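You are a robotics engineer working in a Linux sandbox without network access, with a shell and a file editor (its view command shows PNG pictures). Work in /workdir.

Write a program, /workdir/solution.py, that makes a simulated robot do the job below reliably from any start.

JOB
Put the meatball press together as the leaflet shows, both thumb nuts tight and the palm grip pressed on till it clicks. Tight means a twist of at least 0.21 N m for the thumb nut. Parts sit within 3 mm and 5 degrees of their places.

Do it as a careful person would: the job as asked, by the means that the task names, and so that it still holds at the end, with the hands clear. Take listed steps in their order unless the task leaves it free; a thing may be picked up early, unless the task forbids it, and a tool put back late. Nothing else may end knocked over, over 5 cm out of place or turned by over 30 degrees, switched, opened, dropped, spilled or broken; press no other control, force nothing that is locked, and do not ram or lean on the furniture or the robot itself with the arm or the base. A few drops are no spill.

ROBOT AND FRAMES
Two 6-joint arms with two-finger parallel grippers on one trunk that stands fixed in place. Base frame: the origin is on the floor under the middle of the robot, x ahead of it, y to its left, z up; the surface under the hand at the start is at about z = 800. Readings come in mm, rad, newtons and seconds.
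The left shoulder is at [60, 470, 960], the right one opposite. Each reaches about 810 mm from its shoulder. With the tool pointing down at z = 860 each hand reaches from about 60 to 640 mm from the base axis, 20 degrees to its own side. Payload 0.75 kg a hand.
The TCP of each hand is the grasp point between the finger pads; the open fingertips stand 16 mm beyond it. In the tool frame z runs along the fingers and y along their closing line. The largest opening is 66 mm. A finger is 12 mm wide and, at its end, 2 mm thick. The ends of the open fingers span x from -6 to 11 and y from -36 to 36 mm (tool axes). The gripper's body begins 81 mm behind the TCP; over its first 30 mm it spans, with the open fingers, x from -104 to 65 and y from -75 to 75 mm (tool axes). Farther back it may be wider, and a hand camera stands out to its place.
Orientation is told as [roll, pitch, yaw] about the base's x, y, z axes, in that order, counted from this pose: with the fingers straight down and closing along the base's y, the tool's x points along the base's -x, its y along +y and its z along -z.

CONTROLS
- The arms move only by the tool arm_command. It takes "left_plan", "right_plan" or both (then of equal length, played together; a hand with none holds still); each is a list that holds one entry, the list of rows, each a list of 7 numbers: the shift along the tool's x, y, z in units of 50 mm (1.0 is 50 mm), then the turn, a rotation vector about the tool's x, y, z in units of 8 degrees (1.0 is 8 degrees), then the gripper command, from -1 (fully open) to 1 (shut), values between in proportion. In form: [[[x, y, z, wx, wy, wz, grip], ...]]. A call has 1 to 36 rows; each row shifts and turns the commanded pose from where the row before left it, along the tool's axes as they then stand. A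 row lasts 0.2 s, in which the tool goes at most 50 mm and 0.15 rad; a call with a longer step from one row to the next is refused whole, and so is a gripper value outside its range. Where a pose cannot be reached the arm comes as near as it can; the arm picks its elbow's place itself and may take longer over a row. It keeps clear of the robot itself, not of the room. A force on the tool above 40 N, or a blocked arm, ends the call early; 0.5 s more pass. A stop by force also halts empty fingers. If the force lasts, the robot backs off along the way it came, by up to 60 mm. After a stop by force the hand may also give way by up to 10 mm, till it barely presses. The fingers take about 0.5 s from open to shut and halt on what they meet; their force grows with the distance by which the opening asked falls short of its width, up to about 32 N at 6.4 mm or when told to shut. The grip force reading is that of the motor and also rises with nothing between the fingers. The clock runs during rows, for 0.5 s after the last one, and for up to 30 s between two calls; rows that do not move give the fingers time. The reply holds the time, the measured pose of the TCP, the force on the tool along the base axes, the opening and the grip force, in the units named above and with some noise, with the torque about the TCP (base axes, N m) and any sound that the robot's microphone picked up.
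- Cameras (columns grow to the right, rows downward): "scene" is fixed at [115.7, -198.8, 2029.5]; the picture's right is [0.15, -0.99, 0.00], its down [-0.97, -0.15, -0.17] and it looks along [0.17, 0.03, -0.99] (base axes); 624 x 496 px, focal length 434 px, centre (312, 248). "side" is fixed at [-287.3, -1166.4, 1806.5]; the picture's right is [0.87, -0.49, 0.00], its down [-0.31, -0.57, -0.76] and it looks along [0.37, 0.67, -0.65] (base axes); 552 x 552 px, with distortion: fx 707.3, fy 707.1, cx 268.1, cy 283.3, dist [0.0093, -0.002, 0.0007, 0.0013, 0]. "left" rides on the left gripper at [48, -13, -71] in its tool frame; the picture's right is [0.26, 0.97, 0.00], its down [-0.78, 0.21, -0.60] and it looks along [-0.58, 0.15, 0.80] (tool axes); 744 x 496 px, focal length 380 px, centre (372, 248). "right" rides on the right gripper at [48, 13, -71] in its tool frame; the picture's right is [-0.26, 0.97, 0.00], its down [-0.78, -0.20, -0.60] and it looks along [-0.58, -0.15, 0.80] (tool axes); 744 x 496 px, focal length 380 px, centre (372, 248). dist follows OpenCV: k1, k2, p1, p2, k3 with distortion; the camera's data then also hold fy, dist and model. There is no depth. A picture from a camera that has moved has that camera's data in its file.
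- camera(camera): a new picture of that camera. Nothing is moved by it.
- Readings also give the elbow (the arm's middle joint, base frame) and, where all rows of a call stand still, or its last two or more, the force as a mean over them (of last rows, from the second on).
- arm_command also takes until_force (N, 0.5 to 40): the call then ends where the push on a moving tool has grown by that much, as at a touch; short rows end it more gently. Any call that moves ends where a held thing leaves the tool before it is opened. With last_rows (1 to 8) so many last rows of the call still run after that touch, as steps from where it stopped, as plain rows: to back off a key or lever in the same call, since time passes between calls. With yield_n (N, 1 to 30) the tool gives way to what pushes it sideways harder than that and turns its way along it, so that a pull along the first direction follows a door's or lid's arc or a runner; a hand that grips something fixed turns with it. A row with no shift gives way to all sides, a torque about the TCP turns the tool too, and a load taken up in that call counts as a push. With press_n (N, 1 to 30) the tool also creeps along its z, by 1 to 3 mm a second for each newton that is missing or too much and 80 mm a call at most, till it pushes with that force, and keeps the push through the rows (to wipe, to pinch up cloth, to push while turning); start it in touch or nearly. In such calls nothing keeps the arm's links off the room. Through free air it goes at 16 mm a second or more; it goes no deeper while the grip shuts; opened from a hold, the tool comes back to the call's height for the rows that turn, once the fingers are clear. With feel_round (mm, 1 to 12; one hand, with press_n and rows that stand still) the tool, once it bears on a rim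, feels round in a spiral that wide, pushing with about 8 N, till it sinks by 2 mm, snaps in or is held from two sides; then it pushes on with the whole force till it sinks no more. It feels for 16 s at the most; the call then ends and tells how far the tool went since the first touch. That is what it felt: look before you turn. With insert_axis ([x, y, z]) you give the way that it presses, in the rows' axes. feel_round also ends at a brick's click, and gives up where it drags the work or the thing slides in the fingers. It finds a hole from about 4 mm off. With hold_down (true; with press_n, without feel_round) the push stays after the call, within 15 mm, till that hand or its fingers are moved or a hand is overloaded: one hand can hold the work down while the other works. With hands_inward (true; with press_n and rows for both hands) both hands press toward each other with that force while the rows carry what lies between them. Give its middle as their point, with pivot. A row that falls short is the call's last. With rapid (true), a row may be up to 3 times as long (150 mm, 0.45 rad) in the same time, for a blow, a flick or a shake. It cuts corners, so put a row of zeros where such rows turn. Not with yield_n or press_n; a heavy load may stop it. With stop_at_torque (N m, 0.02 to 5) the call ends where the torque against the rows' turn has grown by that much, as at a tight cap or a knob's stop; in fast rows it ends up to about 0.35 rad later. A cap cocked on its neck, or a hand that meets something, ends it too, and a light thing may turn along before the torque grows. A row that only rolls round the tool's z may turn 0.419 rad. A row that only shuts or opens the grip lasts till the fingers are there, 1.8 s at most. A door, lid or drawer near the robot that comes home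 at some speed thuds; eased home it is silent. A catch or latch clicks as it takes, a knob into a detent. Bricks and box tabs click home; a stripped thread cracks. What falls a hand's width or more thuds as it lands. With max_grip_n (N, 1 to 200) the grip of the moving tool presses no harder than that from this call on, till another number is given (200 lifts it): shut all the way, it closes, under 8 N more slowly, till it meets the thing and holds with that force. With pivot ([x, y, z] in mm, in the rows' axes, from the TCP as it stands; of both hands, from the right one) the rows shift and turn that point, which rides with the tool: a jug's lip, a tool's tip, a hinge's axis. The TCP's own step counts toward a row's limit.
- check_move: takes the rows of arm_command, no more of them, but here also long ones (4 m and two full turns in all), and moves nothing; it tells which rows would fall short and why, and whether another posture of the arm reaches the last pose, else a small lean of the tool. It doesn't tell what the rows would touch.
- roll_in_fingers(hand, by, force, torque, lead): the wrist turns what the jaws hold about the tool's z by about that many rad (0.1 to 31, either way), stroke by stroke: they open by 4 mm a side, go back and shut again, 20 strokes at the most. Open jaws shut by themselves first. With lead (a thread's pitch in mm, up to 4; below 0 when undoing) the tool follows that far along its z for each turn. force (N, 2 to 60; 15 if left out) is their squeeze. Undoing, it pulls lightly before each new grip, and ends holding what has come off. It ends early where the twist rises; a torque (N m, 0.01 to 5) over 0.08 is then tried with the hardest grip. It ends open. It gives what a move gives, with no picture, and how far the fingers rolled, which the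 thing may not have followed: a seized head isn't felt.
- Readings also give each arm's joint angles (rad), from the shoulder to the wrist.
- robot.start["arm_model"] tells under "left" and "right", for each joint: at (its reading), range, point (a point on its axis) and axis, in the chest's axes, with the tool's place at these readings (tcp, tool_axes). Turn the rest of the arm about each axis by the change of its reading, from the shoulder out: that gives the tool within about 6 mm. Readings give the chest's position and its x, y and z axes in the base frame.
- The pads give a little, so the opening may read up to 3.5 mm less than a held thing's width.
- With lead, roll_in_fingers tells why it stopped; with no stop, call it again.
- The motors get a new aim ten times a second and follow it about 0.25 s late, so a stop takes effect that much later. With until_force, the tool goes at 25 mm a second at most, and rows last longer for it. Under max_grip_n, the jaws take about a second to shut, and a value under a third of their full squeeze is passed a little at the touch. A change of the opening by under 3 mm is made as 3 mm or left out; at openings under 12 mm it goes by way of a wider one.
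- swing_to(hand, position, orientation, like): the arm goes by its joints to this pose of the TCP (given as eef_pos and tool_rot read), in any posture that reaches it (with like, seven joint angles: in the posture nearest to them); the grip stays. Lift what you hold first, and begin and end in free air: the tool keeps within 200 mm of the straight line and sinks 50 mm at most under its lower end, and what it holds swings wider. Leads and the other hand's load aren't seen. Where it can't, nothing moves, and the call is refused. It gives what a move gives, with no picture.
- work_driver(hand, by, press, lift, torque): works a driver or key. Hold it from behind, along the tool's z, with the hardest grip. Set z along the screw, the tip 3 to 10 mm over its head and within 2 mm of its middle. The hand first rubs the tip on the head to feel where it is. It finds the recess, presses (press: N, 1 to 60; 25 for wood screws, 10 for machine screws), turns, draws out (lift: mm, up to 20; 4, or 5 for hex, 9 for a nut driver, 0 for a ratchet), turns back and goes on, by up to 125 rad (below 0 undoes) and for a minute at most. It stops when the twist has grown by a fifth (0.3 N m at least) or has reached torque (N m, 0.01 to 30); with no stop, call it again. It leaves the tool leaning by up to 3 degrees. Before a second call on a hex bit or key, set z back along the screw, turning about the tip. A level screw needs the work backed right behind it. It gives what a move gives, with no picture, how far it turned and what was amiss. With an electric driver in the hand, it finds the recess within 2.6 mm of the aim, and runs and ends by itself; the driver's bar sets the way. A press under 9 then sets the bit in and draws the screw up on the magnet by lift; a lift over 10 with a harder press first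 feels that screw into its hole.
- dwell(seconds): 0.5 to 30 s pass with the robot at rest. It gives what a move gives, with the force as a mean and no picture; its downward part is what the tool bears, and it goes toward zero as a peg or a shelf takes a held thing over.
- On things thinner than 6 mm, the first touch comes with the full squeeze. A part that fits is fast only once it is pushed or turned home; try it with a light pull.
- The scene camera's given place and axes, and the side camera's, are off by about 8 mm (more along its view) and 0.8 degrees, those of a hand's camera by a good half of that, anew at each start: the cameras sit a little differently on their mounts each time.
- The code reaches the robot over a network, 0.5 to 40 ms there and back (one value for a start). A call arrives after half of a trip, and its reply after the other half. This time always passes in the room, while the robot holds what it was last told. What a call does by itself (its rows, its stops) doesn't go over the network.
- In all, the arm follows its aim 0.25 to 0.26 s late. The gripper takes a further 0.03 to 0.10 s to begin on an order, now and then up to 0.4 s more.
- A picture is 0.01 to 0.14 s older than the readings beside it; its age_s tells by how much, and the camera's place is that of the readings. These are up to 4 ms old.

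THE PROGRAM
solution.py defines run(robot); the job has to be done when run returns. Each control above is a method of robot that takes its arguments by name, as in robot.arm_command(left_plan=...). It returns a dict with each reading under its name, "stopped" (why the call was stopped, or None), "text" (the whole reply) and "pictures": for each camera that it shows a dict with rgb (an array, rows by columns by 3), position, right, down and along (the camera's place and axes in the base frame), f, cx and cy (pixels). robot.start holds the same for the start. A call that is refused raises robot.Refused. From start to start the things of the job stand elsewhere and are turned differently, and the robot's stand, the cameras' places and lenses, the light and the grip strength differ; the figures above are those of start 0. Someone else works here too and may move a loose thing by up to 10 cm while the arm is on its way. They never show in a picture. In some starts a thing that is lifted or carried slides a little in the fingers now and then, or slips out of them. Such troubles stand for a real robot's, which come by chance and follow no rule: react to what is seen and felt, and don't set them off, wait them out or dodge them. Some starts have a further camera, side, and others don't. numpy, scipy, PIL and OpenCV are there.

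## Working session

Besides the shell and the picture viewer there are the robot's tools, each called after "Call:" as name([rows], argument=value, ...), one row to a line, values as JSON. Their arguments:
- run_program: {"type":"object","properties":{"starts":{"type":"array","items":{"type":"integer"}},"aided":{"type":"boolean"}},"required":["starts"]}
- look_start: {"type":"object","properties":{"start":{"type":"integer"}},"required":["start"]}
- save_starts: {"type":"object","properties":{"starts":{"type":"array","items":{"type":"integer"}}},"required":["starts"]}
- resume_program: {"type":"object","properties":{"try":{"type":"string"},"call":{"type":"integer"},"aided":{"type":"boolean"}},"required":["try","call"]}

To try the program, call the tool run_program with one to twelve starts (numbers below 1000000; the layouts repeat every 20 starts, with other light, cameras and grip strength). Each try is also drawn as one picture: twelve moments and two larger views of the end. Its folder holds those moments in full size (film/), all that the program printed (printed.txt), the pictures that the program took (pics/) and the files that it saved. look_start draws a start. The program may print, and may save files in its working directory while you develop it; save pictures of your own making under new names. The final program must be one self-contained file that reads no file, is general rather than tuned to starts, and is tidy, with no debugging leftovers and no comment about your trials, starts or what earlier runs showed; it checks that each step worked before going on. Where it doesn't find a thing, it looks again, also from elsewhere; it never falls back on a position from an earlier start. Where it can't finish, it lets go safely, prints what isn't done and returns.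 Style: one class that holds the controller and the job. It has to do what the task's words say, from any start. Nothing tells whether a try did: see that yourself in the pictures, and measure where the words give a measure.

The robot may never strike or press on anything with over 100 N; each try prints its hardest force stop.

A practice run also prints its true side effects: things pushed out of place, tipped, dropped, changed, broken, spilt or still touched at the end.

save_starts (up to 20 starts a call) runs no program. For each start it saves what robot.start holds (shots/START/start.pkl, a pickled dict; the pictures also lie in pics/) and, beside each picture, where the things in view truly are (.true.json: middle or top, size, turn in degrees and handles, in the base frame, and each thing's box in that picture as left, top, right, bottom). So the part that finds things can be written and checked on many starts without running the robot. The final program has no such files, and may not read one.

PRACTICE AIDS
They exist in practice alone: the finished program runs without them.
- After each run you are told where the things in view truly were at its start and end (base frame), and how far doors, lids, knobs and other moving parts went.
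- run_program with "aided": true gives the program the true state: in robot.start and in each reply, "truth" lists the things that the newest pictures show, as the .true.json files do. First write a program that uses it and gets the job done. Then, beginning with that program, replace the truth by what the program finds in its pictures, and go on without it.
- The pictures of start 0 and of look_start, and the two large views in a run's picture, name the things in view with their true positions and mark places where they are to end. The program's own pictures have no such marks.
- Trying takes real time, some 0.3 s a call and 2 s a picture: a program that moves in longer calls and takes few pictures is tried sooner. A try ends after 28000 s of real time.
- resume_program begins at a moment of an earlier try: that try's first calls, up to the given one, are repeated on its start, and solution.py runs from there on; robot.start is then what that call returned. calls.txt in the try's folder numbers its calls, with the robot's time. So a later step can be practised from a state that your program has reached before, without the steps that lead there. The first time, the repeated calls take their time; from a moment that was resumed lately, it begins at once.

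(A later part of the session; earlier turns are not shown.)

View /workdir/v/a.png

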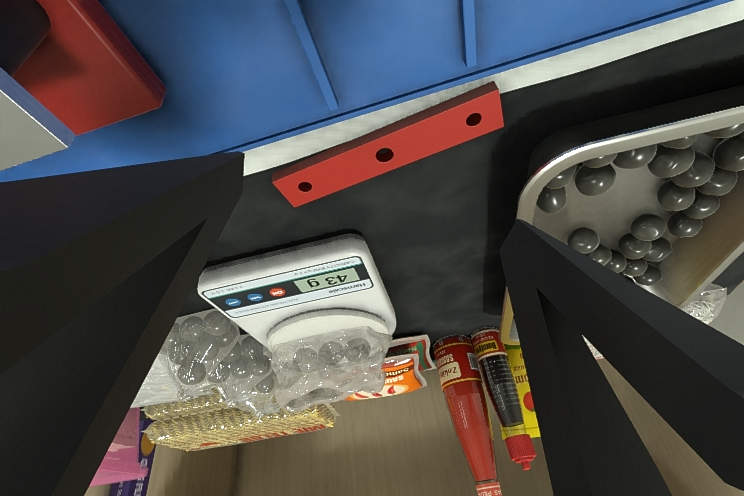

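```bash
cd /workdir/dev; wc -l src/*.py; cat src/00_head.py src/05_geom.py src/07_shapes.py
```

```text
   43 src/00_head.py
  114 src/05_geom.py
  217 src/07_shapes.py
  220 src/08_pictures.py
   21 src/10_class.py
  128 src/20_motion.py
  160 src/30_plan.py
   36 src/35_views.py
  212 src/40_belief.py
   61 src/45_search.py
  188 src/50_handling.py
   76 src/60_nuts.py
   57 src/70_job.py
    3 src/99_tail.py
 1536 total
"""Assembles the meatball press with two soft arms, guided by the hands' cameras.

Lengths are in mm, angles in rad. A pose is a pair (position, axes) in the robot's base frame.
"""
from functools import partial
from itertools import product
from types import SimpleNamespace as Record

import cv2
import numpy as np
from scipy.spatial.transform import Rotation

# ---------------------------------------------------------------- the robot

HANDS = ('left', 'right')
OTHER = {'left': 'right', 'right': 'left'}
SIDE = {'left': 1, 'right': -1}
SHOULDER = {hand: np.array([60., 470. * SIDE[hand], 960.]) for hand in HANDS}
READING_SIGN = {'left': np.array([-1., 1, 1, -1, 1, -1]), 'right': np.ones(6)}
JOINT_AXIS = (2, 1, 1, 2, 1, 2)
JOINT_LOW = np.array([-2.0, -1.5, 0.46, -2.9, 0.28, -2.92])
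JOINT_HIGH = np.array([2.0, 1.15, 2.75, 2.9, 2.05, 2.92])
LINK = np.array([[0, 0, 0], [59.55, 0, 300], [0, 0, 200], [0, 0, 100], [0, 0, 104.74], [0, 0, 95]])
LINK_MASS = np.array([0, .793, .322, .415, .115, .594])
LINK_CENTRE = np.array([[0, 0, 0], [21, 0, 226], [0, 0, 106], [0, 7, 51], [-10, 0, 47], [-24, 0, 4]])
SAG = np.array([0, 1.5, 2.5, 12, 10, 10]) * 1e-3  # rad for each N m of the arm's own weight
GIVE = np.array([23, 3.8, 4.4, 100, 27, 96]) * 1e-3  # rad for each N m of a load
FRICTION = np.array([1.5, 9.5, 6.5, 1.5, 3, 2]) * 1e-3  # how far a joint's aim has to lead it
FULL_OPENING = 66.
DOWN = np.diag([-1., 1, -1])
UP = np.array([0., 0, 1])

# How an arm and its camera differ from their readings: the unknowns and their spreads. PLAY changes with the posture.
OFFSET, FLEX, PLAY, STAND, LEAN, MOUNT = slice(0, 6), slice(6, 12), slice(12, 18), slice(18, 21), slice(21, 24), slice(24, 30)
ARM_SPREAD = np.r_[.01, .02, .02, .03, .03, .05, 1e-6, .002, .002, .008, .008, .004, .001, .001, .001, .002, .002, .002,
                   [5] * 3, [.006] * 3, [5.5] * 3, [.007] * 3]

# A finger's sections: tool z, then from and to along tool x, then its two faces beyond the half opening.
FINGER = np.array([[16, -1.5, 8.3, 0, 2], [0, -6.5, 13, 1.3, 9.5], [-20, -14, 19, 3, 18],
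                   [-45, -24, 28, 5, 26], [-56, -22, 24, 6, 26], [-75, -18, 20, 7, 26]])
PAD = np.array([3.3, 0, 6])
# The corners of its outline in the hand's own camera, likewise.
FINGER_RIDGE = np.array([[15.7, 17.5, -20], [8.2, 2.1, 16], [8.3, 0, 16], [-1.6, 0, 16], [-14.2, 3.5, -20]])

# ---------------------------------------------------------------- geometry

def turn(vector):
    """The rotation matrix of a rotation vector."""
    return Rotation.from_rotvec(vector).as_matrix()


def turn_vector(axes):
    """The rotation vector of a rotation matrix."""
    return Rotation.from_matrix(axes).as_rotvec()


def spin(axis, angle):
    """Rotation matrices about a coordinate axis."""
    angle = np.asarray(angle, float)
    i, j = (axis + 1) % 3, (axis + 2) % 3
    out = np.zeros(angle.shape + (3, 3))
    out[..., axis, axis] = 1
    out[..., i, i] = out[..., j, j] = np.cos(angle)
    out[..., j, i] = np.sin(angle)
    out[..., i, j] = -out[..., j, i]
    return out


def apply(axes, vector):
    """Rotates vectors, each by its own matrix."""
    return (axes @ np.asarray(vector, float)[..., None])[..., 0]


def wrap(angle, period=2 * np.pi):
    return (angle + period / 2) % period - period / 2


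def onto(pose, local):
    """A pose given in the axes of another pose, in the axes that this one is given in."""
    return pose[0] + apply(pose[1], local[0]), pose[1] @ local[1]


def inverse(pose):
    back = np.swapaxes(pose[1], -1, -2)
    return -apply(back, pose[0]), back


def raised(pose, height):
    return pose[0] + UP * height, pose[1]


def backed(pose, distance):
    """A tool's pose drawn back along its fingers."""
    return pose[0] - distance * pose[1][..., 2], pose[1]


def bearing_of(vector):
    return np.arctan2(vector[..., 1], vector[..., 0])


def twisted(pose, twist):
    """A pose shifted and turned about its own origin."""
    return pose[0] + twist[..., :3], turn(twist[..., 3:]) @ pose[1]


def carry(lever):
    """The matrix that gives, from the twist at one point, the twist at a point that much farther on."""
    matrix = np.eye(6)
    matrix[:3, 3:] = np.cross(lever, np.eye(3))
    return matrix


def attitude(heading, tilt, roll=0.):
    """Tool axes that point along heading, tilted up from straight down; with no roll the camera hangs below."""
    return spin(2, heading) @ spin(1, -np.asarray(tilt, float)) @ DOWN @ spin(2, roll)


def links(angles):
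    """Origins (the last is the TCP) and axes of an arm's links, counted from its shoulder."""
    origins, frames, axes = [np.zeros(angles.shape[:-1] + (3,))], [], np.eye(3)
    for i in range(6):
        axes = axes @ spin(JOINT_AXIS[i], angles[..., i])
        frames.append(axes)
        origins.append(origins[-1] + axes @ LINK[i])
    return np.stack(origins, -2), np.stack(frames, -3)


def joint_angles(position, axes):
    """The angles that bring the tool to a pose counted from the shoulder; NaN where it is out of reach."""
    wrist = position - axes[..., 2] * (LINK[4, 2] + LINK[5, 2])
    upper, fore, bend = np.hypot(LINK[1, 0], LINK[1, 2]), LINK[2, 2] + LINK[3, 2], np.arctan2(LINK[1, 0], LINK[1, 2])
    out, span = np.hypot(wrist[..., 0], wrist[..., 1]), np.linalg.norm(wrist, axis=-1)
    with np.errstate(invalid='ignore'):
        shoulder = np.arctan2(out, wrist[..., 2]) - np.arccos((upper**2 + span**2 - fore**2) / (2 * upper * span)) - bend
        elbow = np.arccos((span**2 - upper**2 - fore**2) / (2 * upper * fore)) + bend
    waist = np.arctan2(wrist[..., 1], wrist[..., 0])
    rest = np.swapaxes(spin(2, waist) @ spin(1, shoulder + elbow), -1, -2) @ axes
    return np.stack([waist, shoulder, elbow, np.arctan2(rest[..., 1, 2], rest[..., 0, 2]),
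                     np.arccos(np.clip(rest[..., 2, 2], -1, 1)), np.arctan2(rest[..., 2, 1], -rest[..., 2, 0])], -1)


def weight_torques(angles, load=0.):
    """Joint torques (N m) from the arm's own weight, and from a load (kg) at the TCP."""
    origins, frames = links(angles)
    pivots = origins[..., :6, :]
    axes = np.stack([frames[..., i, :, JOINT_AXIS[i]] for i in range(6)], -2)
    moments = (pivots + apply(frames, LINK_CENTRE)) * LINK_MASS[:, None]
    own = np.flip(np.cumsum(np.flip(moments, -2), -2), -2) - pivots * np.cumsum(LINK_MASS[::-1])[::-1, None]
    carried = (origins[..., 6:, :] - pivots) * load
    return [(np.cross(moment, UP) * axes).sum(-1) * -9.81e-3 for moment in (own, carried)]


def eased(count):
    """Fractions of a way, one a row, that start and end gently."""
    t = np.arange(1, count + 1) / count
    return .5 * t + .5 * t * t * (3 - 2 * t)



# ---------------------------------------------------------------- the things

# What sets an edge off from its surroundings in a picture.
PLAIN, BLUE, RED, BRASS, WHITE, BLACK = range(6)


def block(x, y, z, look=PLAIN, edges='', hides=True):
    """A box between these limits. Its edges that count: t top, b bottom; in capitals also within the thing's outline."""
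    low, high = np.array([x, y, z], float).T
    return Record(form='block', centre=(low + high) / 2, half=(high - low) / 2, look=look, edges=edges, hides=hides)


def drum(diameter, z, look=PLAIN, edges='', y=0., x=0., hides=True):
    """An upright cylinder; s among its edges stands for its sides."""
    return Record(form='drum', centre=np.array([x, y, (z[0] + z[1]) / 2]), look=look, edges=edges, hides=hides,
                  half=np.array([diameter, diameter, z[1] - z[0]]) / 2)


def bore(diameter, z, look=PLAIN, y=0., edges='T'):
    """The rim of a hole in a face that looks up (T) or down (B)."""
    return Record(form='bore', centre=np.array([0., y, z]), half=np.array([diameter, diameter, 0]) / 2, look=look,
                  edges=edges, hides=False)


def border(piece, step=4.):
    """Points round a piece at mid height, the normals of its side there, their spacing and the quarter that they are in."""
    if piece.form == 'block':
        sides = []
        for quarter, normal in enumerate(np.array([[1., 0, 0], [0, 1, 0], [-1, 0, 0], [0, -1, 0]])):
            along = np.cross(UP, normal) * piece.half
            count = int(min(2 * np.abs(along).max() / step, 400 / step))
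            points = normal * piece.half + along * np.linspace(-1, 1, 2 * count + 1)[1::2, None]
            sides.append((points, np.tile(normal, (count, 1)), np.full(count, 2 * np.abs(along).max() / count), np.full(count, quarter)))
        points, normals, spacing, quarters = map(np.concatenate, zip(*sides))
        return piece.centre + points, normals, spacing, quarters
    count = 4 * int(4 + 1.2 * piece.half[0] / step)
    normals = spin(2, (np.arange(count) + .5) * 2 * np.pi / count)[..., 0]
    return (piece.centre + normals * piece.half[0], -normals if piece.form == 'bore' else normals,
            np.full(count, 2 * np.pi * piece.half[0] / count), np.arange(count) * 4 // count)


def edge_table(shape):
    """Points on all edges of a shape that count; those of a drum's sides lie on its axis, with its radius given."""
    rows = []
    for number, piece in enumerate(shape):
        for letter in piece.edges:
            face = {'t': 1, 'b': -1, 's': 0}[letter.lower()]
            if face:
                points, normals, spacing, groups = border(piece)
                points = points + UP * face * piece.half[2]
            else:
                count = int(2 + piece.half[2] / 1.5)
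                points = piece.centre + UP * piece.half[2] * np.tile(np.linspace(-1, 1, 2 * count + 1)[1::2], 2)[:, None]
                normals, spacing, groups = 0 * points, 2 * piece.half[2] / count, np.repeat([0, 1], count)
            columns = spacing, groups + 4 * (face + 1) + 12 * number, face, piece.look, letter.isupper(), piece.form == 'bore', piece.half[0]
            rows.append((points, normals, *(np.broadcast_to(column, len(points)) for column in columns)))
    names = 'points', 'normals', 'spacing', 'group', 'face', 'look', 'inner', 'hole', 'radius'
    return Record(**dict(zip(names, map(np.concatenate, zip(*rows)))))


def kind(name, shape, mass=0., width=0., grip_at=0., tilt=45., headings=None, tip_floor=3., offset=0.):
    """A sort of thing: how it looks and how it is taken (width and height of the grip, best tilt in degrees)."""
    return Record(name=name, shape=shape, edges=edge_table(shape), mass=mass, width=width, grip_at=grip_at, tilt=tilt,
                  headings=headings, tip_floor=tip_floor, offset=offset, round=shape[0].form == 'drum',
                  height=max(piece.centre[2] + piece.half[2] for piece in shape), radius=max(piece.half[1] for piece in shape))


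POST_Y, POST_TOP, BASE_TOP, ROD_TOP = 62., 187., 20., 214.5
TABLE_Z, BOARD_FLOOR = 800., 9.
POSTS = (POST_Y, -POST_Y)
APPROACH = 50.
BOARD_REGION = np.array([420, 0, TABLE_Z]), (220, 220)  # the middle of the table in front of the robot, and how far round it

BOARD = kind('draining board', [block((-105, 105), (-390, 390), (0, 11.2), BLUE, 'tb', hides=False)])
BASE = kind('base', [block((-54.8, 54.8), (-84.9, 84.9), (4, BASE_TOP), RED, 'tb'), drum(64, (BASE_TOP, 26.5))]
            + [drum(8, (BASE_TOP, 183), PLAIN, 'S', y) for y in POSTS] + [drum(6, (183, POST_TOP), PLAIN, 'T', y) for y in POSTS])
CUP = kind('catch cup', [drum(54, (0, 35.7), WHITE, 'T')], .04, 54, 25, 40)
SHORT_SPACER = kind('short spacer', [drum(20, (0, 52), BLACK, 'tsb')], .02, 20, 38, 58)
CRADLE = kind('cradle plate', [block((-29, 29), (-80, 80), (0, 7.7), WHITE, 'T'), drum(54, (7.7, 15))]
              + [bore(9.6, 7.7, WHITE, y) for y in POSTS], .19, 54, 12, 40, tip_floor=8.5, headings=(-15, -10, -5, 0, 5, 10, 15))
DIE = kind('brass die', [drum(45.5, (0, 15), BRASS, 'tsb'), drum(38, (15, 27), BRASS, 'T'), bore(24, 27)], .2, 38, 21.5, 40, tip_floor=16)
RING = kind('seal ring', [drum(51.3, (0, 5.2), RED, 'tsb', hides=False), bore(40, 5.2, RED)], .005, 5.6, 3.5, 20, tip_floor=1.2, offset=22.8)
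BARREL = kind('barrel', [drum(47, (0, 58), WHITE, 'T'), bore(40, 58, WHITE)], .15, 47, 42, 45)
PLUNGER = kind('plunger', [drum(39, (0, 13.2), WHITE, 'Tsb'), drum(10.3, (13.2, 107.5), WHITE, 'ts')], .03, 10.3, 92, 55)
LONG_SPACER = kind('long spacer', [drum(20, (0, 79), WHITE, 'tsb'), bore(11, 79, WHITE)], .03, 20, 62, 55)
BRIDGE = kind('bridge bar', [block((-15, 15), (-80, 80), (0, 10), RED, 'tb'), bore(12.2, 10)]
              + [bore(9.8, 10, PLAIN, y) for y in POSTS], .13, 30, 6.5, 30, tip_floor=3, headings=(90,))
NUT = kind('thumb nut', [drum(17, (0, 5.5)), drum(29.5, (5.5, 15), BRASS, 'Tsb'), bore(7.5, 15)], .06, 29.5, 10.5, 35, tip_floor=3.5)
PALM_GRIP = kind('palm grip', [drum(23, (0, 17), BLACK, 'sb'), drum(35.5, (17, 26), BLACK, 'tsb'), drum(24, (26, 32))], .03, 35.5, 21.5, 35)



def seat(sort, z, *gates, y=0., sinks=0.):
    """Where on the base a part is let go, how far it sinks then, and what guides it there, each with the height where that begins."""
    return Record(kind=sort, y=y, z=z, sinks=sinks, gates=gates, drop=gates[0][1] - z, part=None)


def leaflet_seats():
    """The seats of the parts, step by step."""
    posts = BASE, POST_TOP
    return [[seat(CUP, BASE_TOP, (BASE, 26.5))], [seat(SHORT_SPACER, BASE_TOP, posts, y=y) for y in POSTS], [seat(CRADLE, 72, posts)],
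            [seat(DIE, 80, (CRADLE, 87))], [seat(RING, 105.5, (DIE, 107), sinks=10.5)], [seat(BARREL, 100, (DIE, 107))],
            [seat(PLUNGER, 107, (BARREL, 158))], [seat(LONG_SPACER, 80, posts, y=y) for y in POSTS],
            [seat(BRIDGE, 159, (PLUNGER, ROD_TOP), posts)], [seat(NUT, 176, posts, y=y) for y in POSTS],
            [seat(PALM_GRIP, 202.5, (PLUNGER, ROD_TOP), sinks=2)]]


NUT_HOME, THREAD_PITCH = 169., 1.25
NUT_TWIST = .29  # N m, safely above the 0.21 that counts as tight

# What a loose part may rest on, in the board's axes: the table and the board's floor, rim and ribs.
GROUND = ([block((-150, 900), (-900, 900), (-50, 0)), block((-105, 105), (-390, 390), (-50, BOARD_FLOOR))]
          + [block((x - 2, x + 2), (-390, 390), (0, 11.5)) for x in (-103, 103)]
          + [block((-105, 105), (y - 2, y + 2), (0, 11.5)) for y in (-388, 388)]
          + [block((-33, 95), (y - 2, y + 2), (0, 17)) for y in (165, 245)]
          + [block((24, 76), (y - 2, y + 2), (0, 17)) for y in (-221, -249)])
# What else the arms keep clear of: the board's pegs, the wares behind it and the leaflet.
SURROUNDINGS = (GROUND + [drum(9, (0, 25), x=-72, y=y) for y in (135, 190, 245, 300)]
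                + [block((142, 900), (-900, -130), (0, 33)), block((150, 900), (260, 900), (0, 65)),
                   block((200, 900), (-900, 900), (0, 100)), block((-88, 120), (-845, -408), (0, 4))])
LEAFLET = block((0, 150), (-845, -412), (0, 318))
LEAFLET_FOOT, LEAFLET_LEAN = np.array([-86., 0, 0]), .555
UNSEEN_PARTS = block((-135, 165), (-440, 440), (0, 125))
ROBOT_STAND = [block((-300, 180), (-700, 700), (700, 835))] + [drum(150, (800, 1000), x=60, y=y) for y in (-470, 470)]

# The first views of each hand: target (x, y towards its own side), distance, slope (degrees), swing, roll, opening.
SURVEY = ((-30, 10, 330, 55, 0, 0, 66), (-20, 60, 270, 45, .5, .6, 40), (-60, 180, 300, 80, .5, .6, 66), (-100, 260, 270, 60, 0, -.6, 66),
          (-80, 340, 270, 50, -.5, -.6, 66), (-40, 360, 270, 60, -.5, -.6, 66), (-20, 360, 270, 60, -.5, .6, 66))


def hand_balls(hand, opening):
    """Balls (x, y, z, radius in the tool frame) that cover a gripper and its wrist."""
    balls = []
    for z in (15, 12.5, 10, 7, 3.5, -.5, -5.5, -11.5, -19, -28, -38, -48, -58, -68):
        x0, x1, y0, y1 = (np.interp(-z, -FINGER[:, 0], column) for column in FINGER.T[1:])
        radius = (y1 - y0) / 2
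        for x in np.linspace(x0 + .9 * radius, x1 - .9 * radius, 4):
            balls += [(x, side * (opening / 2 + y0 + radius), z, 1.1 * radius) for side in (-1, 1)]
    y = -13 * SIDE[hand]
    balls += [(x, along, -86.5, 15) for x in (-6, 12) for along in np.linspace(-64, 64, 11)]
    balls += [(54.5, y, -82, 16), (32, y / 2, -86, 9), (-9, 0, -108, 33), (-9, 0, -135, 35), (-8, 0, -165, 38), (-50, 0, -122, 17)]
    balls += [(x, along, z, 19) for x, z in ((-96, -108), (-76, -118)) for along in (-9, 9)]
    return np.array(balls)


def solids(sort):
    return [piece for piece in sort.shape if piece.form != 'bore']


def thing_balls(sort):
    """Balls that cover a part, in its own axes."""
    balls = []
    for piece in solids(sort):
        radius = max(piece.half.min(), 4.)
        spread = np.maximum(piece.half - radius, 0)
        grid = np.meshgrid(*(np.linspace(-s, s, int(1 + np.ceil(s / max(radius, 7)) * 2)) for s in spread))
        points = np.stack(grid, -1).reshape(-1, 3)
        if piece.form == 'drum' and spread[0]:
            points[:, :2] /= np.maximum(np.hypot(*points.T[:2]) / spread[0], 1)[:, None]
        balls += [(*point, 1.25 * radius) for point in points + piece.centre]
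    return np.array(balls)


def distance_to(piece, points):
    """How far points, given in a shape's axes, are outside one of its pieces."""
    out = np.abs(points - piece.centre.astype(points.dtype))
    if piece.form == 'drum':
        out = np.stack([np.hypot(out[..., 0], out[..., 1]), out[..., 2]], -1)
    out -= piece.half[3 - out.shape[-1]:].astype(points.dtype)
    return np.sqrt((np.maximum(out, 0)**2).sum(-1)) + np.minimum(out.max(-1), 0)


def first_hit(pieces, eye, points, grow):
    """The share of the way from eye to each point at which the pieces, grown by that much, are met; inf if never."""
    rays = points - eye
    rays[np.abs(rays) < 1e-9] = 1e-9
    first = np.full(len(points), np.inf)
    for piece in pieces:
        start, half = eye - piece.centre, piece.half + grow
        enter, leave = (-np.sign(rays) * half - start) / rays, (np.sign(rays) * half - start) / rays
        if piece.form == 'drum':
            length, towards = (rays[:, :2]**2).sum(1), -rays[:, :2] @ start[:2]
            root = np.sqrt(np.maximum(towards**2 - length * (start[:2] @ start[:2] - half[0]**2), 0))
            enter[:, 0], leave[:, 0] = (towards - root) / length, (towards + root) / length
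        enter, leave = enter.max(1), leave.min(1)
        first = np.minimum(first, np.where((enter < leave) & (leave > 0), enter, np.inf))
    return first


def ground_heights():
    """The ground's height at each mm, with the board's middle in the middle."""
    heights = np.zeros((1201, 1801), np.float32)
    for piece in GROUND[1:]:
        (x0, y0, _), (x1, y1, top) = (piece.centre + way * piece.half + [600, 900, 0] for way in (-1, 1))
        patch = heights[int(x0):int(x1) + 1, int(y0):int(y1) + 1]
        np.maximum(patch, top, out=patch)
    return heights


GROUND_HEIGHT = ground_heights()


def resting_poses(sort, places, yaw):
    """How a part with this yaw comes to rest at each of these places, in the board's axes."""
    feet = np.vstack([(border(piece, 3. + sort.radius / 40)[0] - piece.centre) * [share, 1, 1] + piece.centre - UP * piece.half[2]
                      for piece in solids(sort) if piece.centre[2] - piece.half[2] < 6 for share in (1, .4)]) @ spin(2, yaw).T
    below = GROUND_HEIGHT[tuple((feet[:, i, None] + places[:, i] + middle).astype(int) for i, middle in enumerate((600.5, 900.5)))]
    leans = np.zeros((1, 3))
    if np.ptp(below, axis=0).any() and sort.height < 2 * sort.radius:
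        steepest = np.minimum(7 / sort.shape[0].half[1::-1], .48)
        leans = np.kron(np.linspace(-1, 1, 17)[:, None], np.eye(3)[:2] * steepest[:, None]) @ spin(2, yaw * (not sort.round)).T
    axes = turn(leans)
    heights = np.stack([(below - (feet @ rise).astype(np.float32)[:, None]).max(0) for rise in axes[:, 2]], 1)
    best = np.argmin(heights + np.abs(leans).sum(1) * 3, 1)
    return np.c_[places, heights[np.arange(len(places)), best]], axes[best] @ spin(2, yaw)
```

```bash
cd /workdir/dev; cat src/08_pictures.py src/10_class.py src/20_motion.py
```

```text
# ---------------------------------------------------------------- pictures

FIT_FLOOR = np.diag([.1] * 3 + [.0005] * 3)**2  # how far a thing may seem off in any one picture


def prepare(picture):
    """A view: a picture with its camera, the gradients of its colours and a map for each look."""
    rgb = cv2.GaussianBlur(np.asarray(picture['rgb'], np.float32), (0, 0), .7)
    red, green, blue = cv2.split(rgb)
    total = red + green + blue + 30
    maps = np.stack([total / 765, np.clip((blue - red) / total / .25, 0, 1), np.clip((red - green) / total / .3, -.3, 1),
                     np.clip((green - blue) / total / .25, -.6, 1), np.minimum(red, green) / 130, -np.log(rgb.max(2) + 15) / .9])
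    across, down = (cv2.Scharr(rgb, -1, *order) / 32 for order in ((1, 0), (0, 1)))
    tensor = np.dstack([(across**2).sum(2), 2 * (across * down).sum(2), (down**2).sum(2), total / 3 + 15])
    axes = Rotation.from_matrix(np.c_[picture['right'], picture['down'], picture['along']]).as_matrix()
    return Record(maps=maps, tensor=tensor, eye=(np.array(picture['position'], float), axes), focal=picture['f'],
                  middle=np.array([picture['cx'], picture['cy']]) - .5, hand=None, balls=np.zeros((0, 4)),
                  free=np.pad(np.ones(np.subtract(total.shape, 6), bool), 3))


def project(view, points, eye=None):
    position, axes = eye or view.eye
    local = (points - position) @ axes
    return local[..., :2] / np.maximum(local[..., 2:], 1) * view.focal + view.middle


def in_view(view, point, radius):
    """Whether any of a ball can lie in a view."""
    local = (point - view.eye[0]) @ view.eye[1]
    return (np.abs(local[:2]) - view.middle / view.focal * local[2] < 1.4 * radius).all()


def nearest_pixels(view, pixels):
    """Rows and columns, kept within the picture."""
    height, width = view.free.shape
    return np.clip(pixels[..., 1] + .5, 0, height - 1).astype(np.int32), np.clip(pixels[..., 0] + .5, 0, width - 1).astype(np.int32)


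def chosen(table, which):
    return Record(**{name: column[which] for name, column in vars(table).items()})


def outline(sort, view, pose):
    """The edges of a thing that face a view, in its own axes: points, tangents, outward directions, looks."""
    table, eye = sort.edges, (view.eye[0] - pose[0]) @ pose[1]
    points, outward, tangents = table.points.copy(), table.normals.copy(), np.cross(UP, table.normals)
    sight, side = eye - points, table.face == 0
    facing = sight[:, 2] * table.face > 0
    shows = facing | ((sight * outward).sum(1) > 0) & ~table.hole
    outward[~facing] = UP * table.face[~facing, None]
    away = np.hypot(*sight[side].T[:2])
    bearing = np.arctan2(*sight[side].T[1::-1]) + (table.group[side] % 2 * 2 - 1) * np.arccos(table.radius[side] / np.maximum(away, table.radius[side]))
    outward[side], tangents[side], shows[side] = spin(2, bearing)[..., 0], UP, away > 1.3 * table.radius[side]
    points[side] += outward[side] * table.radius[side, None]
    hiding = [piece for piece in sort.shape if piece.hides]
    within = np.isfinite(first_hit(solids(sort), eye, points + outward * .6, -.1)) & ~table.hole
    shows &= (table.inner | ~within) & (first_hit(hiding, eye, points.copy(), -.3) > 1)
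    look = np.where(within & (table.look != WHITE), PLAIN, table.look)
    return chosen(Record(points=points, tangents=tangents, outward=outward, look=look, group=table.group, spacing=table.spacing), shows)


def finger_outline(view, pose):
    """The edges of the fingers that their own camera sees, in the tool frame."""
    rows = []
    for side in (-1, 1):
        corners = (FINGER_RIDGE + [0, view.opening / 2, 0]) * [1, side, 1]
        for group, (first, count) in enumerate(((0, 14), (2, 8), (3, 14))):
            start, end = corners[first], corners[first + 1]
            outward = ([1., 0, 0], [0, -side, 1.], [-1., -side, 0])[group]
            rows += [(start + share * (end - start), (end - start) / np.linalg.norm(end - start), outward, BLACK, 2 * group + (side > 0), 1.5)
                     for share in np.linspace(.12, .88, count)]
    return Record(**dict(zip(('points', 'tangents', 'outward', 'look', 'group', 'spacing'), map(np.array, zip(*rows)))))


def edges_in(view, model, pose, blockers=()):
    """A model's edges as they lie in a view, and how they move across themselves (pixels) when the model is twisted."""
    points = pose[0] + model.points @ pose[1].T
    pixels, local = project(view, points), (points - view.eye[0]) @ view.eye[1]
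    along = project(view, points + model.tangents @ pose[1].T * .1) - pixels
    length = np.linalg.norm(along, axis=1) + 1e-9
    normals = along[:, ::-1] * [-1, 1] / length[:, None]
    normals *= np.copysign(1, ((project(view, points + model.outward @ pose[1].T * .1) - pixels) * normals).sum(1))[:, None]
    depth = np.maximum(local[:, 2:], 1)
    pull = np.c_[normals, -(normals * local[:, :2] / depth).sum(1)] * view.focal / depth @ view.eye[1].T
    shows = (depth[:, 0] > 20) & view.free[nearest_pixels(view, pixels)]
    for pieces, (position, axes) in blockers:
        if shows.any():
            shows[shows] = first_hit(pieces, (view.eye[0] - position) @ axes, (points[shows] - position) @ axes, .8) > 1
    rays, towards = points - view.eye[0], view.balls[:, :3] - view.eye[0]
    share = np.clip(rays @ towards.T / (rays**2).sum(1, keepdims=True), 0, 1)
    shows &= (np.linalg.norm(share[..., None] * rays[:, None] - towards, axis=2) > view.balls[:, 3] + 1).all(1)
    return chosen(Record(points=points, pixels=pixels, normals=normals, slopes=np.c_[pull, np.cross(points - pose[0], pull)], look=model.look,
                         group=model.group, weight=np.minimum(model.spacing * length * 10 / 3, 1), scale=view.focal / depth[:, 0]), shows)


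def profiles(view, edges, reach):
    """Across each edge point, every half pixel up to reach: how well an edge of the picture there suits, and its exact offset."""
    offsets = np.arange(-2 * reach - 4, 2 * reach + 5) / 2
    spots = (edges.pixels[:, None] + offsets[:, None] * edges.normals[:, None]).astype(np.float32)
    xx, xy, yy, level = np.moveaxis(cv2.remap(view.tensor, spots, None, cv2.INTER_CUBIC, borderMode=cv2.BORDER_REPLICATE), 2, 0)
    x, y = edges.normals.T[..., None]
    across = np.maximum(x * x * xx + x * y * xy + y * y * yy, 1e-6)
    slope = np.sqrt(across)
    before, here, after = slope[:, 3:-5], slope[:, 4:-4], slope[:, 5:-3]
    clean = np.clip(1 - 3 * np.abs(xx + yy - across) / across, 0, 1)[:, 4:-4]
    strength = np.clip((here - 1.5) / level[:, 4:-4] * 12, 0, 1) * clean * (here >= before) * (here > after)
    looks = np.zeros(slope.shape, np.float32)
    for look in np.unique(edges.look):
        looks[edges.look == look] = cv2.remap(view.maps[look], spots[edges.look == look], None, cv2.INTER_LINEAR, borderMode=cv2.BORDER_REPLICATE)
    suits = np.where(edges.look[:, None] == PLAIN, .6, .3 + .7 * np.clip((looks[:, :-8] - looks[:, 8:]) * 2.5, 0, 1))
    exact = offsets[4:-4] + .25 * np.clip((before - after) / np.minimum(before - 2 * here + after, -1e-6), -1, 1)
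    return strength * suits * view.free[nearest_pixels(view, spots[:, 4:-4])], exact


def best_twist(edges, suits, twist, prior, doubt, rng):
    """Searches at random, ever more narrowly, for the further twist that lays the most edges on the picture's."""
    step, reach = np.zeros(6), suits.shape[1] // 4
    rows, stiffness = np.arange(len(suits)), np.linalg.inv(prior)
    for count in (3000, 800, 500, 400):
        tries = step + rng.standard_normal((count, 6)) @ np.linalg.cholesky(doubt).T
        tries[0] = step
        blur = max(1.6, .5 * np.sqrt(((edges.slopes @ doubt) * edges.slopes).sum(1).mean()))
        smooth = np.minimum(cv2.GaussianBlur(suits.astype(np.float32), (0, 1), blur, borderType=cv2.BORDER_CONSTANT) * blur * 2.5, 1)
        columns = np.clip(2 * (tries @ edges.slopes.T + reach) + .5, 0, 4 * reach).astype(np.int32)
        scores = smooth[rows, columns] @ edges.weight * 40 / (edges.weight.sum() + 15) - .5 * (((twist + tries) @ stiffness) * (twist + tries)).sum(1)
        best = tries[np.argsort(-scores)[:25]]
        step, doubt = best[:6].mean(0), np.cov(best.T) + .01 * doubt
    return step, doubt


def fitted_twist(edges, suits, exact, twist, prior):
    """The further twist that fits the edges best, each stretch of them allowed a small bias; its covariance; each point's support."""
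    groups = np.unique(edges.group)[None] == edges.group[:, None]
    design = np.c_[edges.slopes, (np.c_[groups, np.ones(len(groups))]) * np.hypot(.25, .1 * edges.scale)[:, None]]
    stiffness = np.eye(design.shape[1])
    stiffness[:6, :6] = np.linalg.inv(prior)
    rows, solution = np.arange(len(design)), np.zeros(design.shape[1])
    for width in np.array([2, 1.4, 1, .8])[:, None, None] * np.hypot(.9, .15 * edges.scale)[:, None]:
        liking = suits / (1 + ((exact - (design @ solution)[:, None]) / width)**2)**2
        best = liking.argmax(1)
        support = liking[rows, best] * edges.weight
        normal = (design.T * support * 4) @ design + stiffness
        solution = np.linalg.solve(normal, (design.T * support * 4) @ exact[rows, best] - stiffness[:, :6] @ twist)
    return solution[:6], np.linalg.inv(normal)[:6, :6], support


def align(views, model, pose, prior, blockers, rng):
    """Fits a model (a function that gives its edges for a view and a pose) to views, from a pose that is known up to prior."""
    twist, doubt, fits, blurs = np.zeros(6), prior, 0, []
    for attempt in range(8):
        moved = twisted(pose, twist)
        seen = [(view, edges_in(view, model(view, moved), moved, blockers)) for view in views]
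        seen = [(view, edges) for view, edges in seen if edges.weight.sum() > 4]
        if not seen:
            return Record(quality=0., count=0., support=0., surprise=0., blur=0.)
        for number, (_, edges) in enumerate(seen):
            edges.group = edges.group + 1000 * number
        edges = Record(**{name: np.concatenate([getattr(edges, name) for _, edges in seen]) for name in vars(seen[0][1])})
        blurs.append(np.sqrt(np.percentile(((edges.slopes @ doubt) * edges.slopes).sum(1), 85)))
        searching = blurs[-1] > 1.3 and attempt < 3 and not fits
        reach = int(min(3 * blurs[-1] + 3, 100)) if searching else 5
        suits, exact = map(np.concatenate, zip(*(profiles(view, part, reach) for view, part in seen)))
        if searching:
            step, doubt = best_twist(edges, suits, twist, prior, doubt, rng)
            doubt = doubt + np.outer(step, step) * .04
        else:
            step, doubt, support = fitted_twist(edges, suits, exact, twist, prior)
            fits += 1
        twist = twist + step
        if fits and (np.abs(edges.slopes @ step).max() < .6 or fits > 3):
            break
    return Record(twist=twist, spread=doubt, support=support.sum(), count=edges.weight.sum(), quality=support.sum() / edges.weight.sum(),
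                  surprise=twist @ np.linalg.solve(prior, twist), blur=blurs[0], edges=edges, shares=support / edges.weight)


def best_alignment(views, model, pose, prior, blockers, rng):
    """The best of several fits where the pose is so little known that one may go astray."""
    fits = [align(views, model, pose, prior, blockers, rng)]
    while fits[-1].blur > 3 and len(fits) < min(1 + fits[0].blur / 3, 6):
        fits.append(align(views, model, pose, prior, blockers, rng))
    return max(fits, key=lambda fit: fit.support / (fit.count + 15) - fit.surprise / 400)


def contrast(view, sort, poses, gap):
    """For poses that lie close together: the summed contrast of the right look across a thing's edges, and how many of them show."""
    centre = poses[0].mean(0), poses[1][len(poses[1]) // 2]
    model = outline(sort, view, centre)
    model = chosen(model, np.flatnonzero(model.look != PLAIN))
    model = chosen(model, slice(None, None, 1 + len(model.look) // 40))
    at_centre, tangents, outward = (project(view, centre[0] + (model.points + way) @ centre[1].T) for way in (0, model.tangents, model.outward))
    normals = (tangents - at_centre)[:, ::-1] * [-1, 1]
    reach = max(1.5, gap * view.focal / np.linalg.norm(centre[0] - view.eye[0]))
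    normals *= (np.copysign(reach, ((outward - at_centre) * normals).sum(1)) / (np.linalg.norm(normals, axis=1) + 1e-9))[:, None]
    position, axes = onto(inverse(view.eye), poses)
    x, y, z = (np.c_[axes[:, i], position[:, i]].astype(np.float32) @ np.c_[model.points, np.ones(len(normals))].T.astype(np.float32) for i in range(3))
    height, width = view.free.shape
    pixels = [(value * view.focal / np.maximum(z, 1) + middle + .5).astype(np.int32) for value, middle in zip((x, y), view.middle.tolist())]
    outside, edge, inside = (np.clip(pixels[0] + shift[0], 0, width - 1) + width * np.clip(pixels[1] + shift[1], 0, height - 1)
                             for shift in np.rint([normals.T, 0 * normals.T, -normals.T]).astype(np.int32))
    shows = view.free.take(edge) / np.float32(max(len(normals), 1))
    step = view.maps.take(inside + model.look * view.free.size) - view.maps.take(outside + model.look * view.free.size)
    return (np.clip(step * 2, -.5, 1) * shows).sum(1), shows.sum(1)


def rectangle_in(view, sort, middle, reach):
    """The pose of a coloured slab, within reach (x, y) of middle, that suits a view from above best, and how well."""
    piece, step = sort.shape[0], 3.
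    grid, stencil = ((np.moveaxis(np.mgrid[-x:x + 1, -y:y + 1, :1], 0, -1) * step)[:, :, 0]
                     for x, y in ((piece.half[:2] + more + 20) // step for more in (reach, .35 * piece.half[1::-1])))
    spots = project(view, middle + grid + UP * (piece.centre + piece.half))
    top = cv2.remap(view.maps[piece.look], spots.astype(np.float32), None, cv2.INTER_LINEAR)
    found = []
    for yaw in np.arange(-.35, .351, .005):
        outside = (np.abs(stencil @ spin(2, yaw))[..., :2] - piece.half[:2]).max(-1)
        weights = np.clip(-outside / step, -1, 1) * np.where(np.abs(outside) < 18, 1, .1 * (outside < 0))
        scores = cv2.filter2D(top, -1, weights, borderType=cv2.BORDER_CONSTANT) / weights[weights > 0].sum()
        found.append(((middle + grid.reshape(-1, 3)[scores.argmax()], spin(2, yaw)), scores.max()))
    return max(found, key=lambda entry: entry[1])


class PressAssembler:
    """The controller for both arms and the job that they do."""

    class Trouble(Exception):
        """A step that did not work."""

    def __init__(self, robot):
        self.robot = robot
        self.reply = robot.start
        self.rng = np.random.default_rng(0)
        self.spread = np.zeros((0, 0))
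        self.arm = {hand: Record(errors=np.zeros(len(ARM_SPREAD)), slot=self.new_unknowns(ARM_SPREAD), goal=self.joints(hand),
                                 last_seen=self.joints(hand), slack=np.zeros(6), friction=FRICTION.copy(), opening=FULL_OPENING,
                                 held=None, push=0., eye=self.nominal_eye(hand)) for hand in HANDS}
        self.steps = leaflet_seats()
        self.parts = []
        self.surveyed = self.tight = False
        self.last_known = np.zeros(3)
        self.board = self.base = None

    # ------------------------------------------------------------ readings and kinematics

    def joints(self, hand):
        """The joint angles as read, refined by the finer reading of the tool's pose."""
        angles = np.delete(self.reply[hand + '_joint angles'], 2) * READING_SIGN[hand]
        origins, frames = links(angles)
        axes = frames[range(6), :, JOINT_AXIS]
        slope = np.cross(axes, origins[6] - origins[:6]).T
        miss = self.reply[hand + '_eef_pos'] - SHOULDER[hand] - origins[6]
        return angles + np.linalg.solve(slope.T @ slope + np.eye(6) * 250**2, slope.T @ miss)

    def nominal_eye(self, hand):
        """The given pose of a hand's camera in its tool frame."""
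        picture = self.reply['pictures'][hand]
        origins, frames = links(self.joints(hand))
        axes = Rotation.from_matrix(np.c_[picture['right'], picture['down'], picture['along']]).as_matrix()
        return (picture['position'] - SHOULDER[hand] - origins[6]) @ frames[5], frames[5].T @ axes

    def tool_pose(self, hand, angles=None, errors=None):
        """Where the tool truly is at these readings."""
        angles = self.joints(hand) if angles is None else angles
        errors = self.arm[hand].errors if errors is None else errors
        origins, frames = links(angles + errors[..., OFFSET] + errors[..., PLAY] + errors[..., FLEX] * weight_torques(angles)[0])
        return onto((SHOULDER[hand] + errors[..., STAND], turn(errors[..., LEAN])), (origins[..., 6, :], frames[..., 5, :, :]))

    def eye_pose(self, hand, angles=None, errors=None):
        """Where a hand's camera truly is at these readings."""
        errors = self.arm[hand].errors if errors is None else errors
        return onto(self.tool_pose(hand, angles, errors), twisted(self.arm[hand].eye, errors[..., MOUNT]))

    def readings_for(self, hand, position, axes):
        """The readings at which the tool truly has this pose; NaN beyond the joints' ranges."""
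        errors = self.arm[hand].errors
        lean = turn(errors[LEAN])
        angles = joint_angles((position - SHOULDER[hand] - errors[STAND]) @ lean, lean.T @ axes) - errors[OFFSET] - errors[PLAY]
        angles = angles - errors[FLEX] * weight_torques(angles)[0]
        return np.where(((angles > JOINT_LOW) & (angles < JOINT_HIGH)).all(-1, keepdims=True), angles, np.nan)

    def reach(self, hand, pose):
        """The readings for a pose that the arm has to get to."""
        angles = self.readings_for(hand, *pose)
        if np.isnan(angles).any():
            raise self.Trouble(f'a place is out of the {hand} arm\'s reach')
        return angles

    def width(self, hand):
        return self.reply[hand + '_grip_width']

    # ------------------------------------------------------------ moving

    def aims(self, hand, path, pushes):
        """The poses to command, from the present one on, so that the joints go through path despite sag, friction and pushing down."""
        arm = self.arm[hand]
        path, push = np.vstack([arm.goal, path]), np.r_[arm.push, pushes]
        slack = [arm.slack]
        for step in np.diff(path, axis=0):
            slack.append(np.clip(slack[-1] + step / 6e-4, -1, 1))
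        own, carried = weight_torques(path, (arm.held.kind.mass if arm.held else 0.) - push[:, None, None] / 9.81)
        origins, frames = links(path + arm.friction * slack - SAG * own - GIVE * carried)
        return origins[:, 6], frames[:, 5], slack

    def follow(self, hand, path, openings=None, touching=False, push=0.):
        """Plays one row for each set of joint angles. Unless touching, a stop is trouble and the next move counts from the readings."""
        arm = self.arm[hand]
        path = np.array(path, float)
        openings = [arm.opening] * len(path) if openings is None else openings
        pushes = np.linspace(arm.push, push, len(path) + 1)[1:]
        positions, axes, slack = self.aims(hand, path, pushes)
        back = np.swapaxes(axes[:-1], 1, 2)
        rows = np.c_[apply(back, np.diff(positions, axis=0)) / 50, turn_vector(back @ axes[1:]) / np.radians(8),
                     np.clip(1 - 2 * np.array(openings) / FULL_OPENING, -1, 1)]
        for first in range(0, len(rows), 36):
            last = min(first + 36, len(rows))
            self.reply = self.robot.arm_command(**{hand + '_plan': [rows[first:last].tolist()]})
            arm.goal, arm.slack, arm.opening, arm.push = path[last - 1], slack[last], openings[last - 1], pushes[last - 1]
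            if self.reply['stopped']:
                arm.goal, arm.slack, arm.push = self.joints(hand), np.zeros(6), 0.
                if not touching:
                    raise self.Trouble(f'the {hand} arm was stopped: {self.reply["stopped"]}')
                return False
        if not touching:
            arm.goal = self.joints(hand)
        return True

    def sweep(self, hand, start, end, speed=32., rate=.085):
        """Rows along a straight line in joint space, with at most speed (mm) and rate (rad) a row."""
        origins, frames = links(start + np.linspace(0, 1, 9)[:, None] * (end - start))
        shift = np.linalg.norm(np.diff(origins[:, 6], axis=0), axis=1).max() * 8
        twist = np.linalg.norm(turn_vector(np.swapaxes(frames[:-1, 5], 1, 2) @ frames[1:, 5]), axis=1).max() * 8
        count = int(1 + max(shift / speed, twist / rate, np.abs(end - start).max() / .15))
        return start + eased(count)[:, None] * (end - start)

    def line(self, hand, start, end, speed=10., rate=.05):
        """Rows that take the tool straight from one pose to another."""
        twist = turn_vector(end[1] @ start[1].T)
        t = eased(int(1 + max(np.linalg.norm(end[0] - start[0]) / speed, np.linalg.norm(twist) / rate)))[:, None]
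        return self.reach(hand, (start[0] + t * (end[0] - start[0]), turn(t * twist) @ start[1]))

    def slide(self, hand, pose, speed=10., touching=False):
        """Moves the tool straight to a pose."""
        path = self.line(hand, self.tool_pose(hand, self.arm[hand].goal), pose, speed)
        return self.follow(hand, np.vstack([path, path[-1]]), touching=touching)

    def miss(self, hand, pose, points=((0, 0, 0),)):
        """How far these points (tool frame) are at most from where a pose would have them: level, and in height."""
        position, axes = self.tool_pose(hand)
        miss = position - pose[0] + np.array(points, float) @ (axes - pose[1]).T
        return np.array([np.hypot(*miss.T[:2]).max(), np.abs(miss[:, 2]).max()])

    def settle(self, hand, pose, points=((0, 0, 0),), across=.5, along=1.5, tries=8):
        """Corrects the tool's pose until these points (tool frame) are in place, level and in height."""
        arm, target = self.arm[hand], self.reach(hand, pose)
        for _ in range(tries):
            if (self.miss(hand, pose, points) < [across, along]).all():
                return True
            before, slack = self.joints(hand), arm.slack
            path = self.sweep(hand, arm.goal, target, 10.)
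            self.follow(hand, np.vstack([path, target]))
            short = (target - self.joints(hand)) * arm.slack
            reversed_ = (slack * arm.slack < -.9) & (np.abs(target - before) > 2e-3)
            arm.friction = np.clip(arm.friction + .15 * short * reversed_ * [0, 1, 1, 0, 0, 0], .6 * FRICTION, 1.5 * FRICTION)
        return False

    def grip(self, hand, opening, rows=2):
        """Sets the fingers' opening with the arm at rest."""
        return self.follow(hand, [self.arm[hand].goal] * rows, [opening] * rows, touching=True)
```

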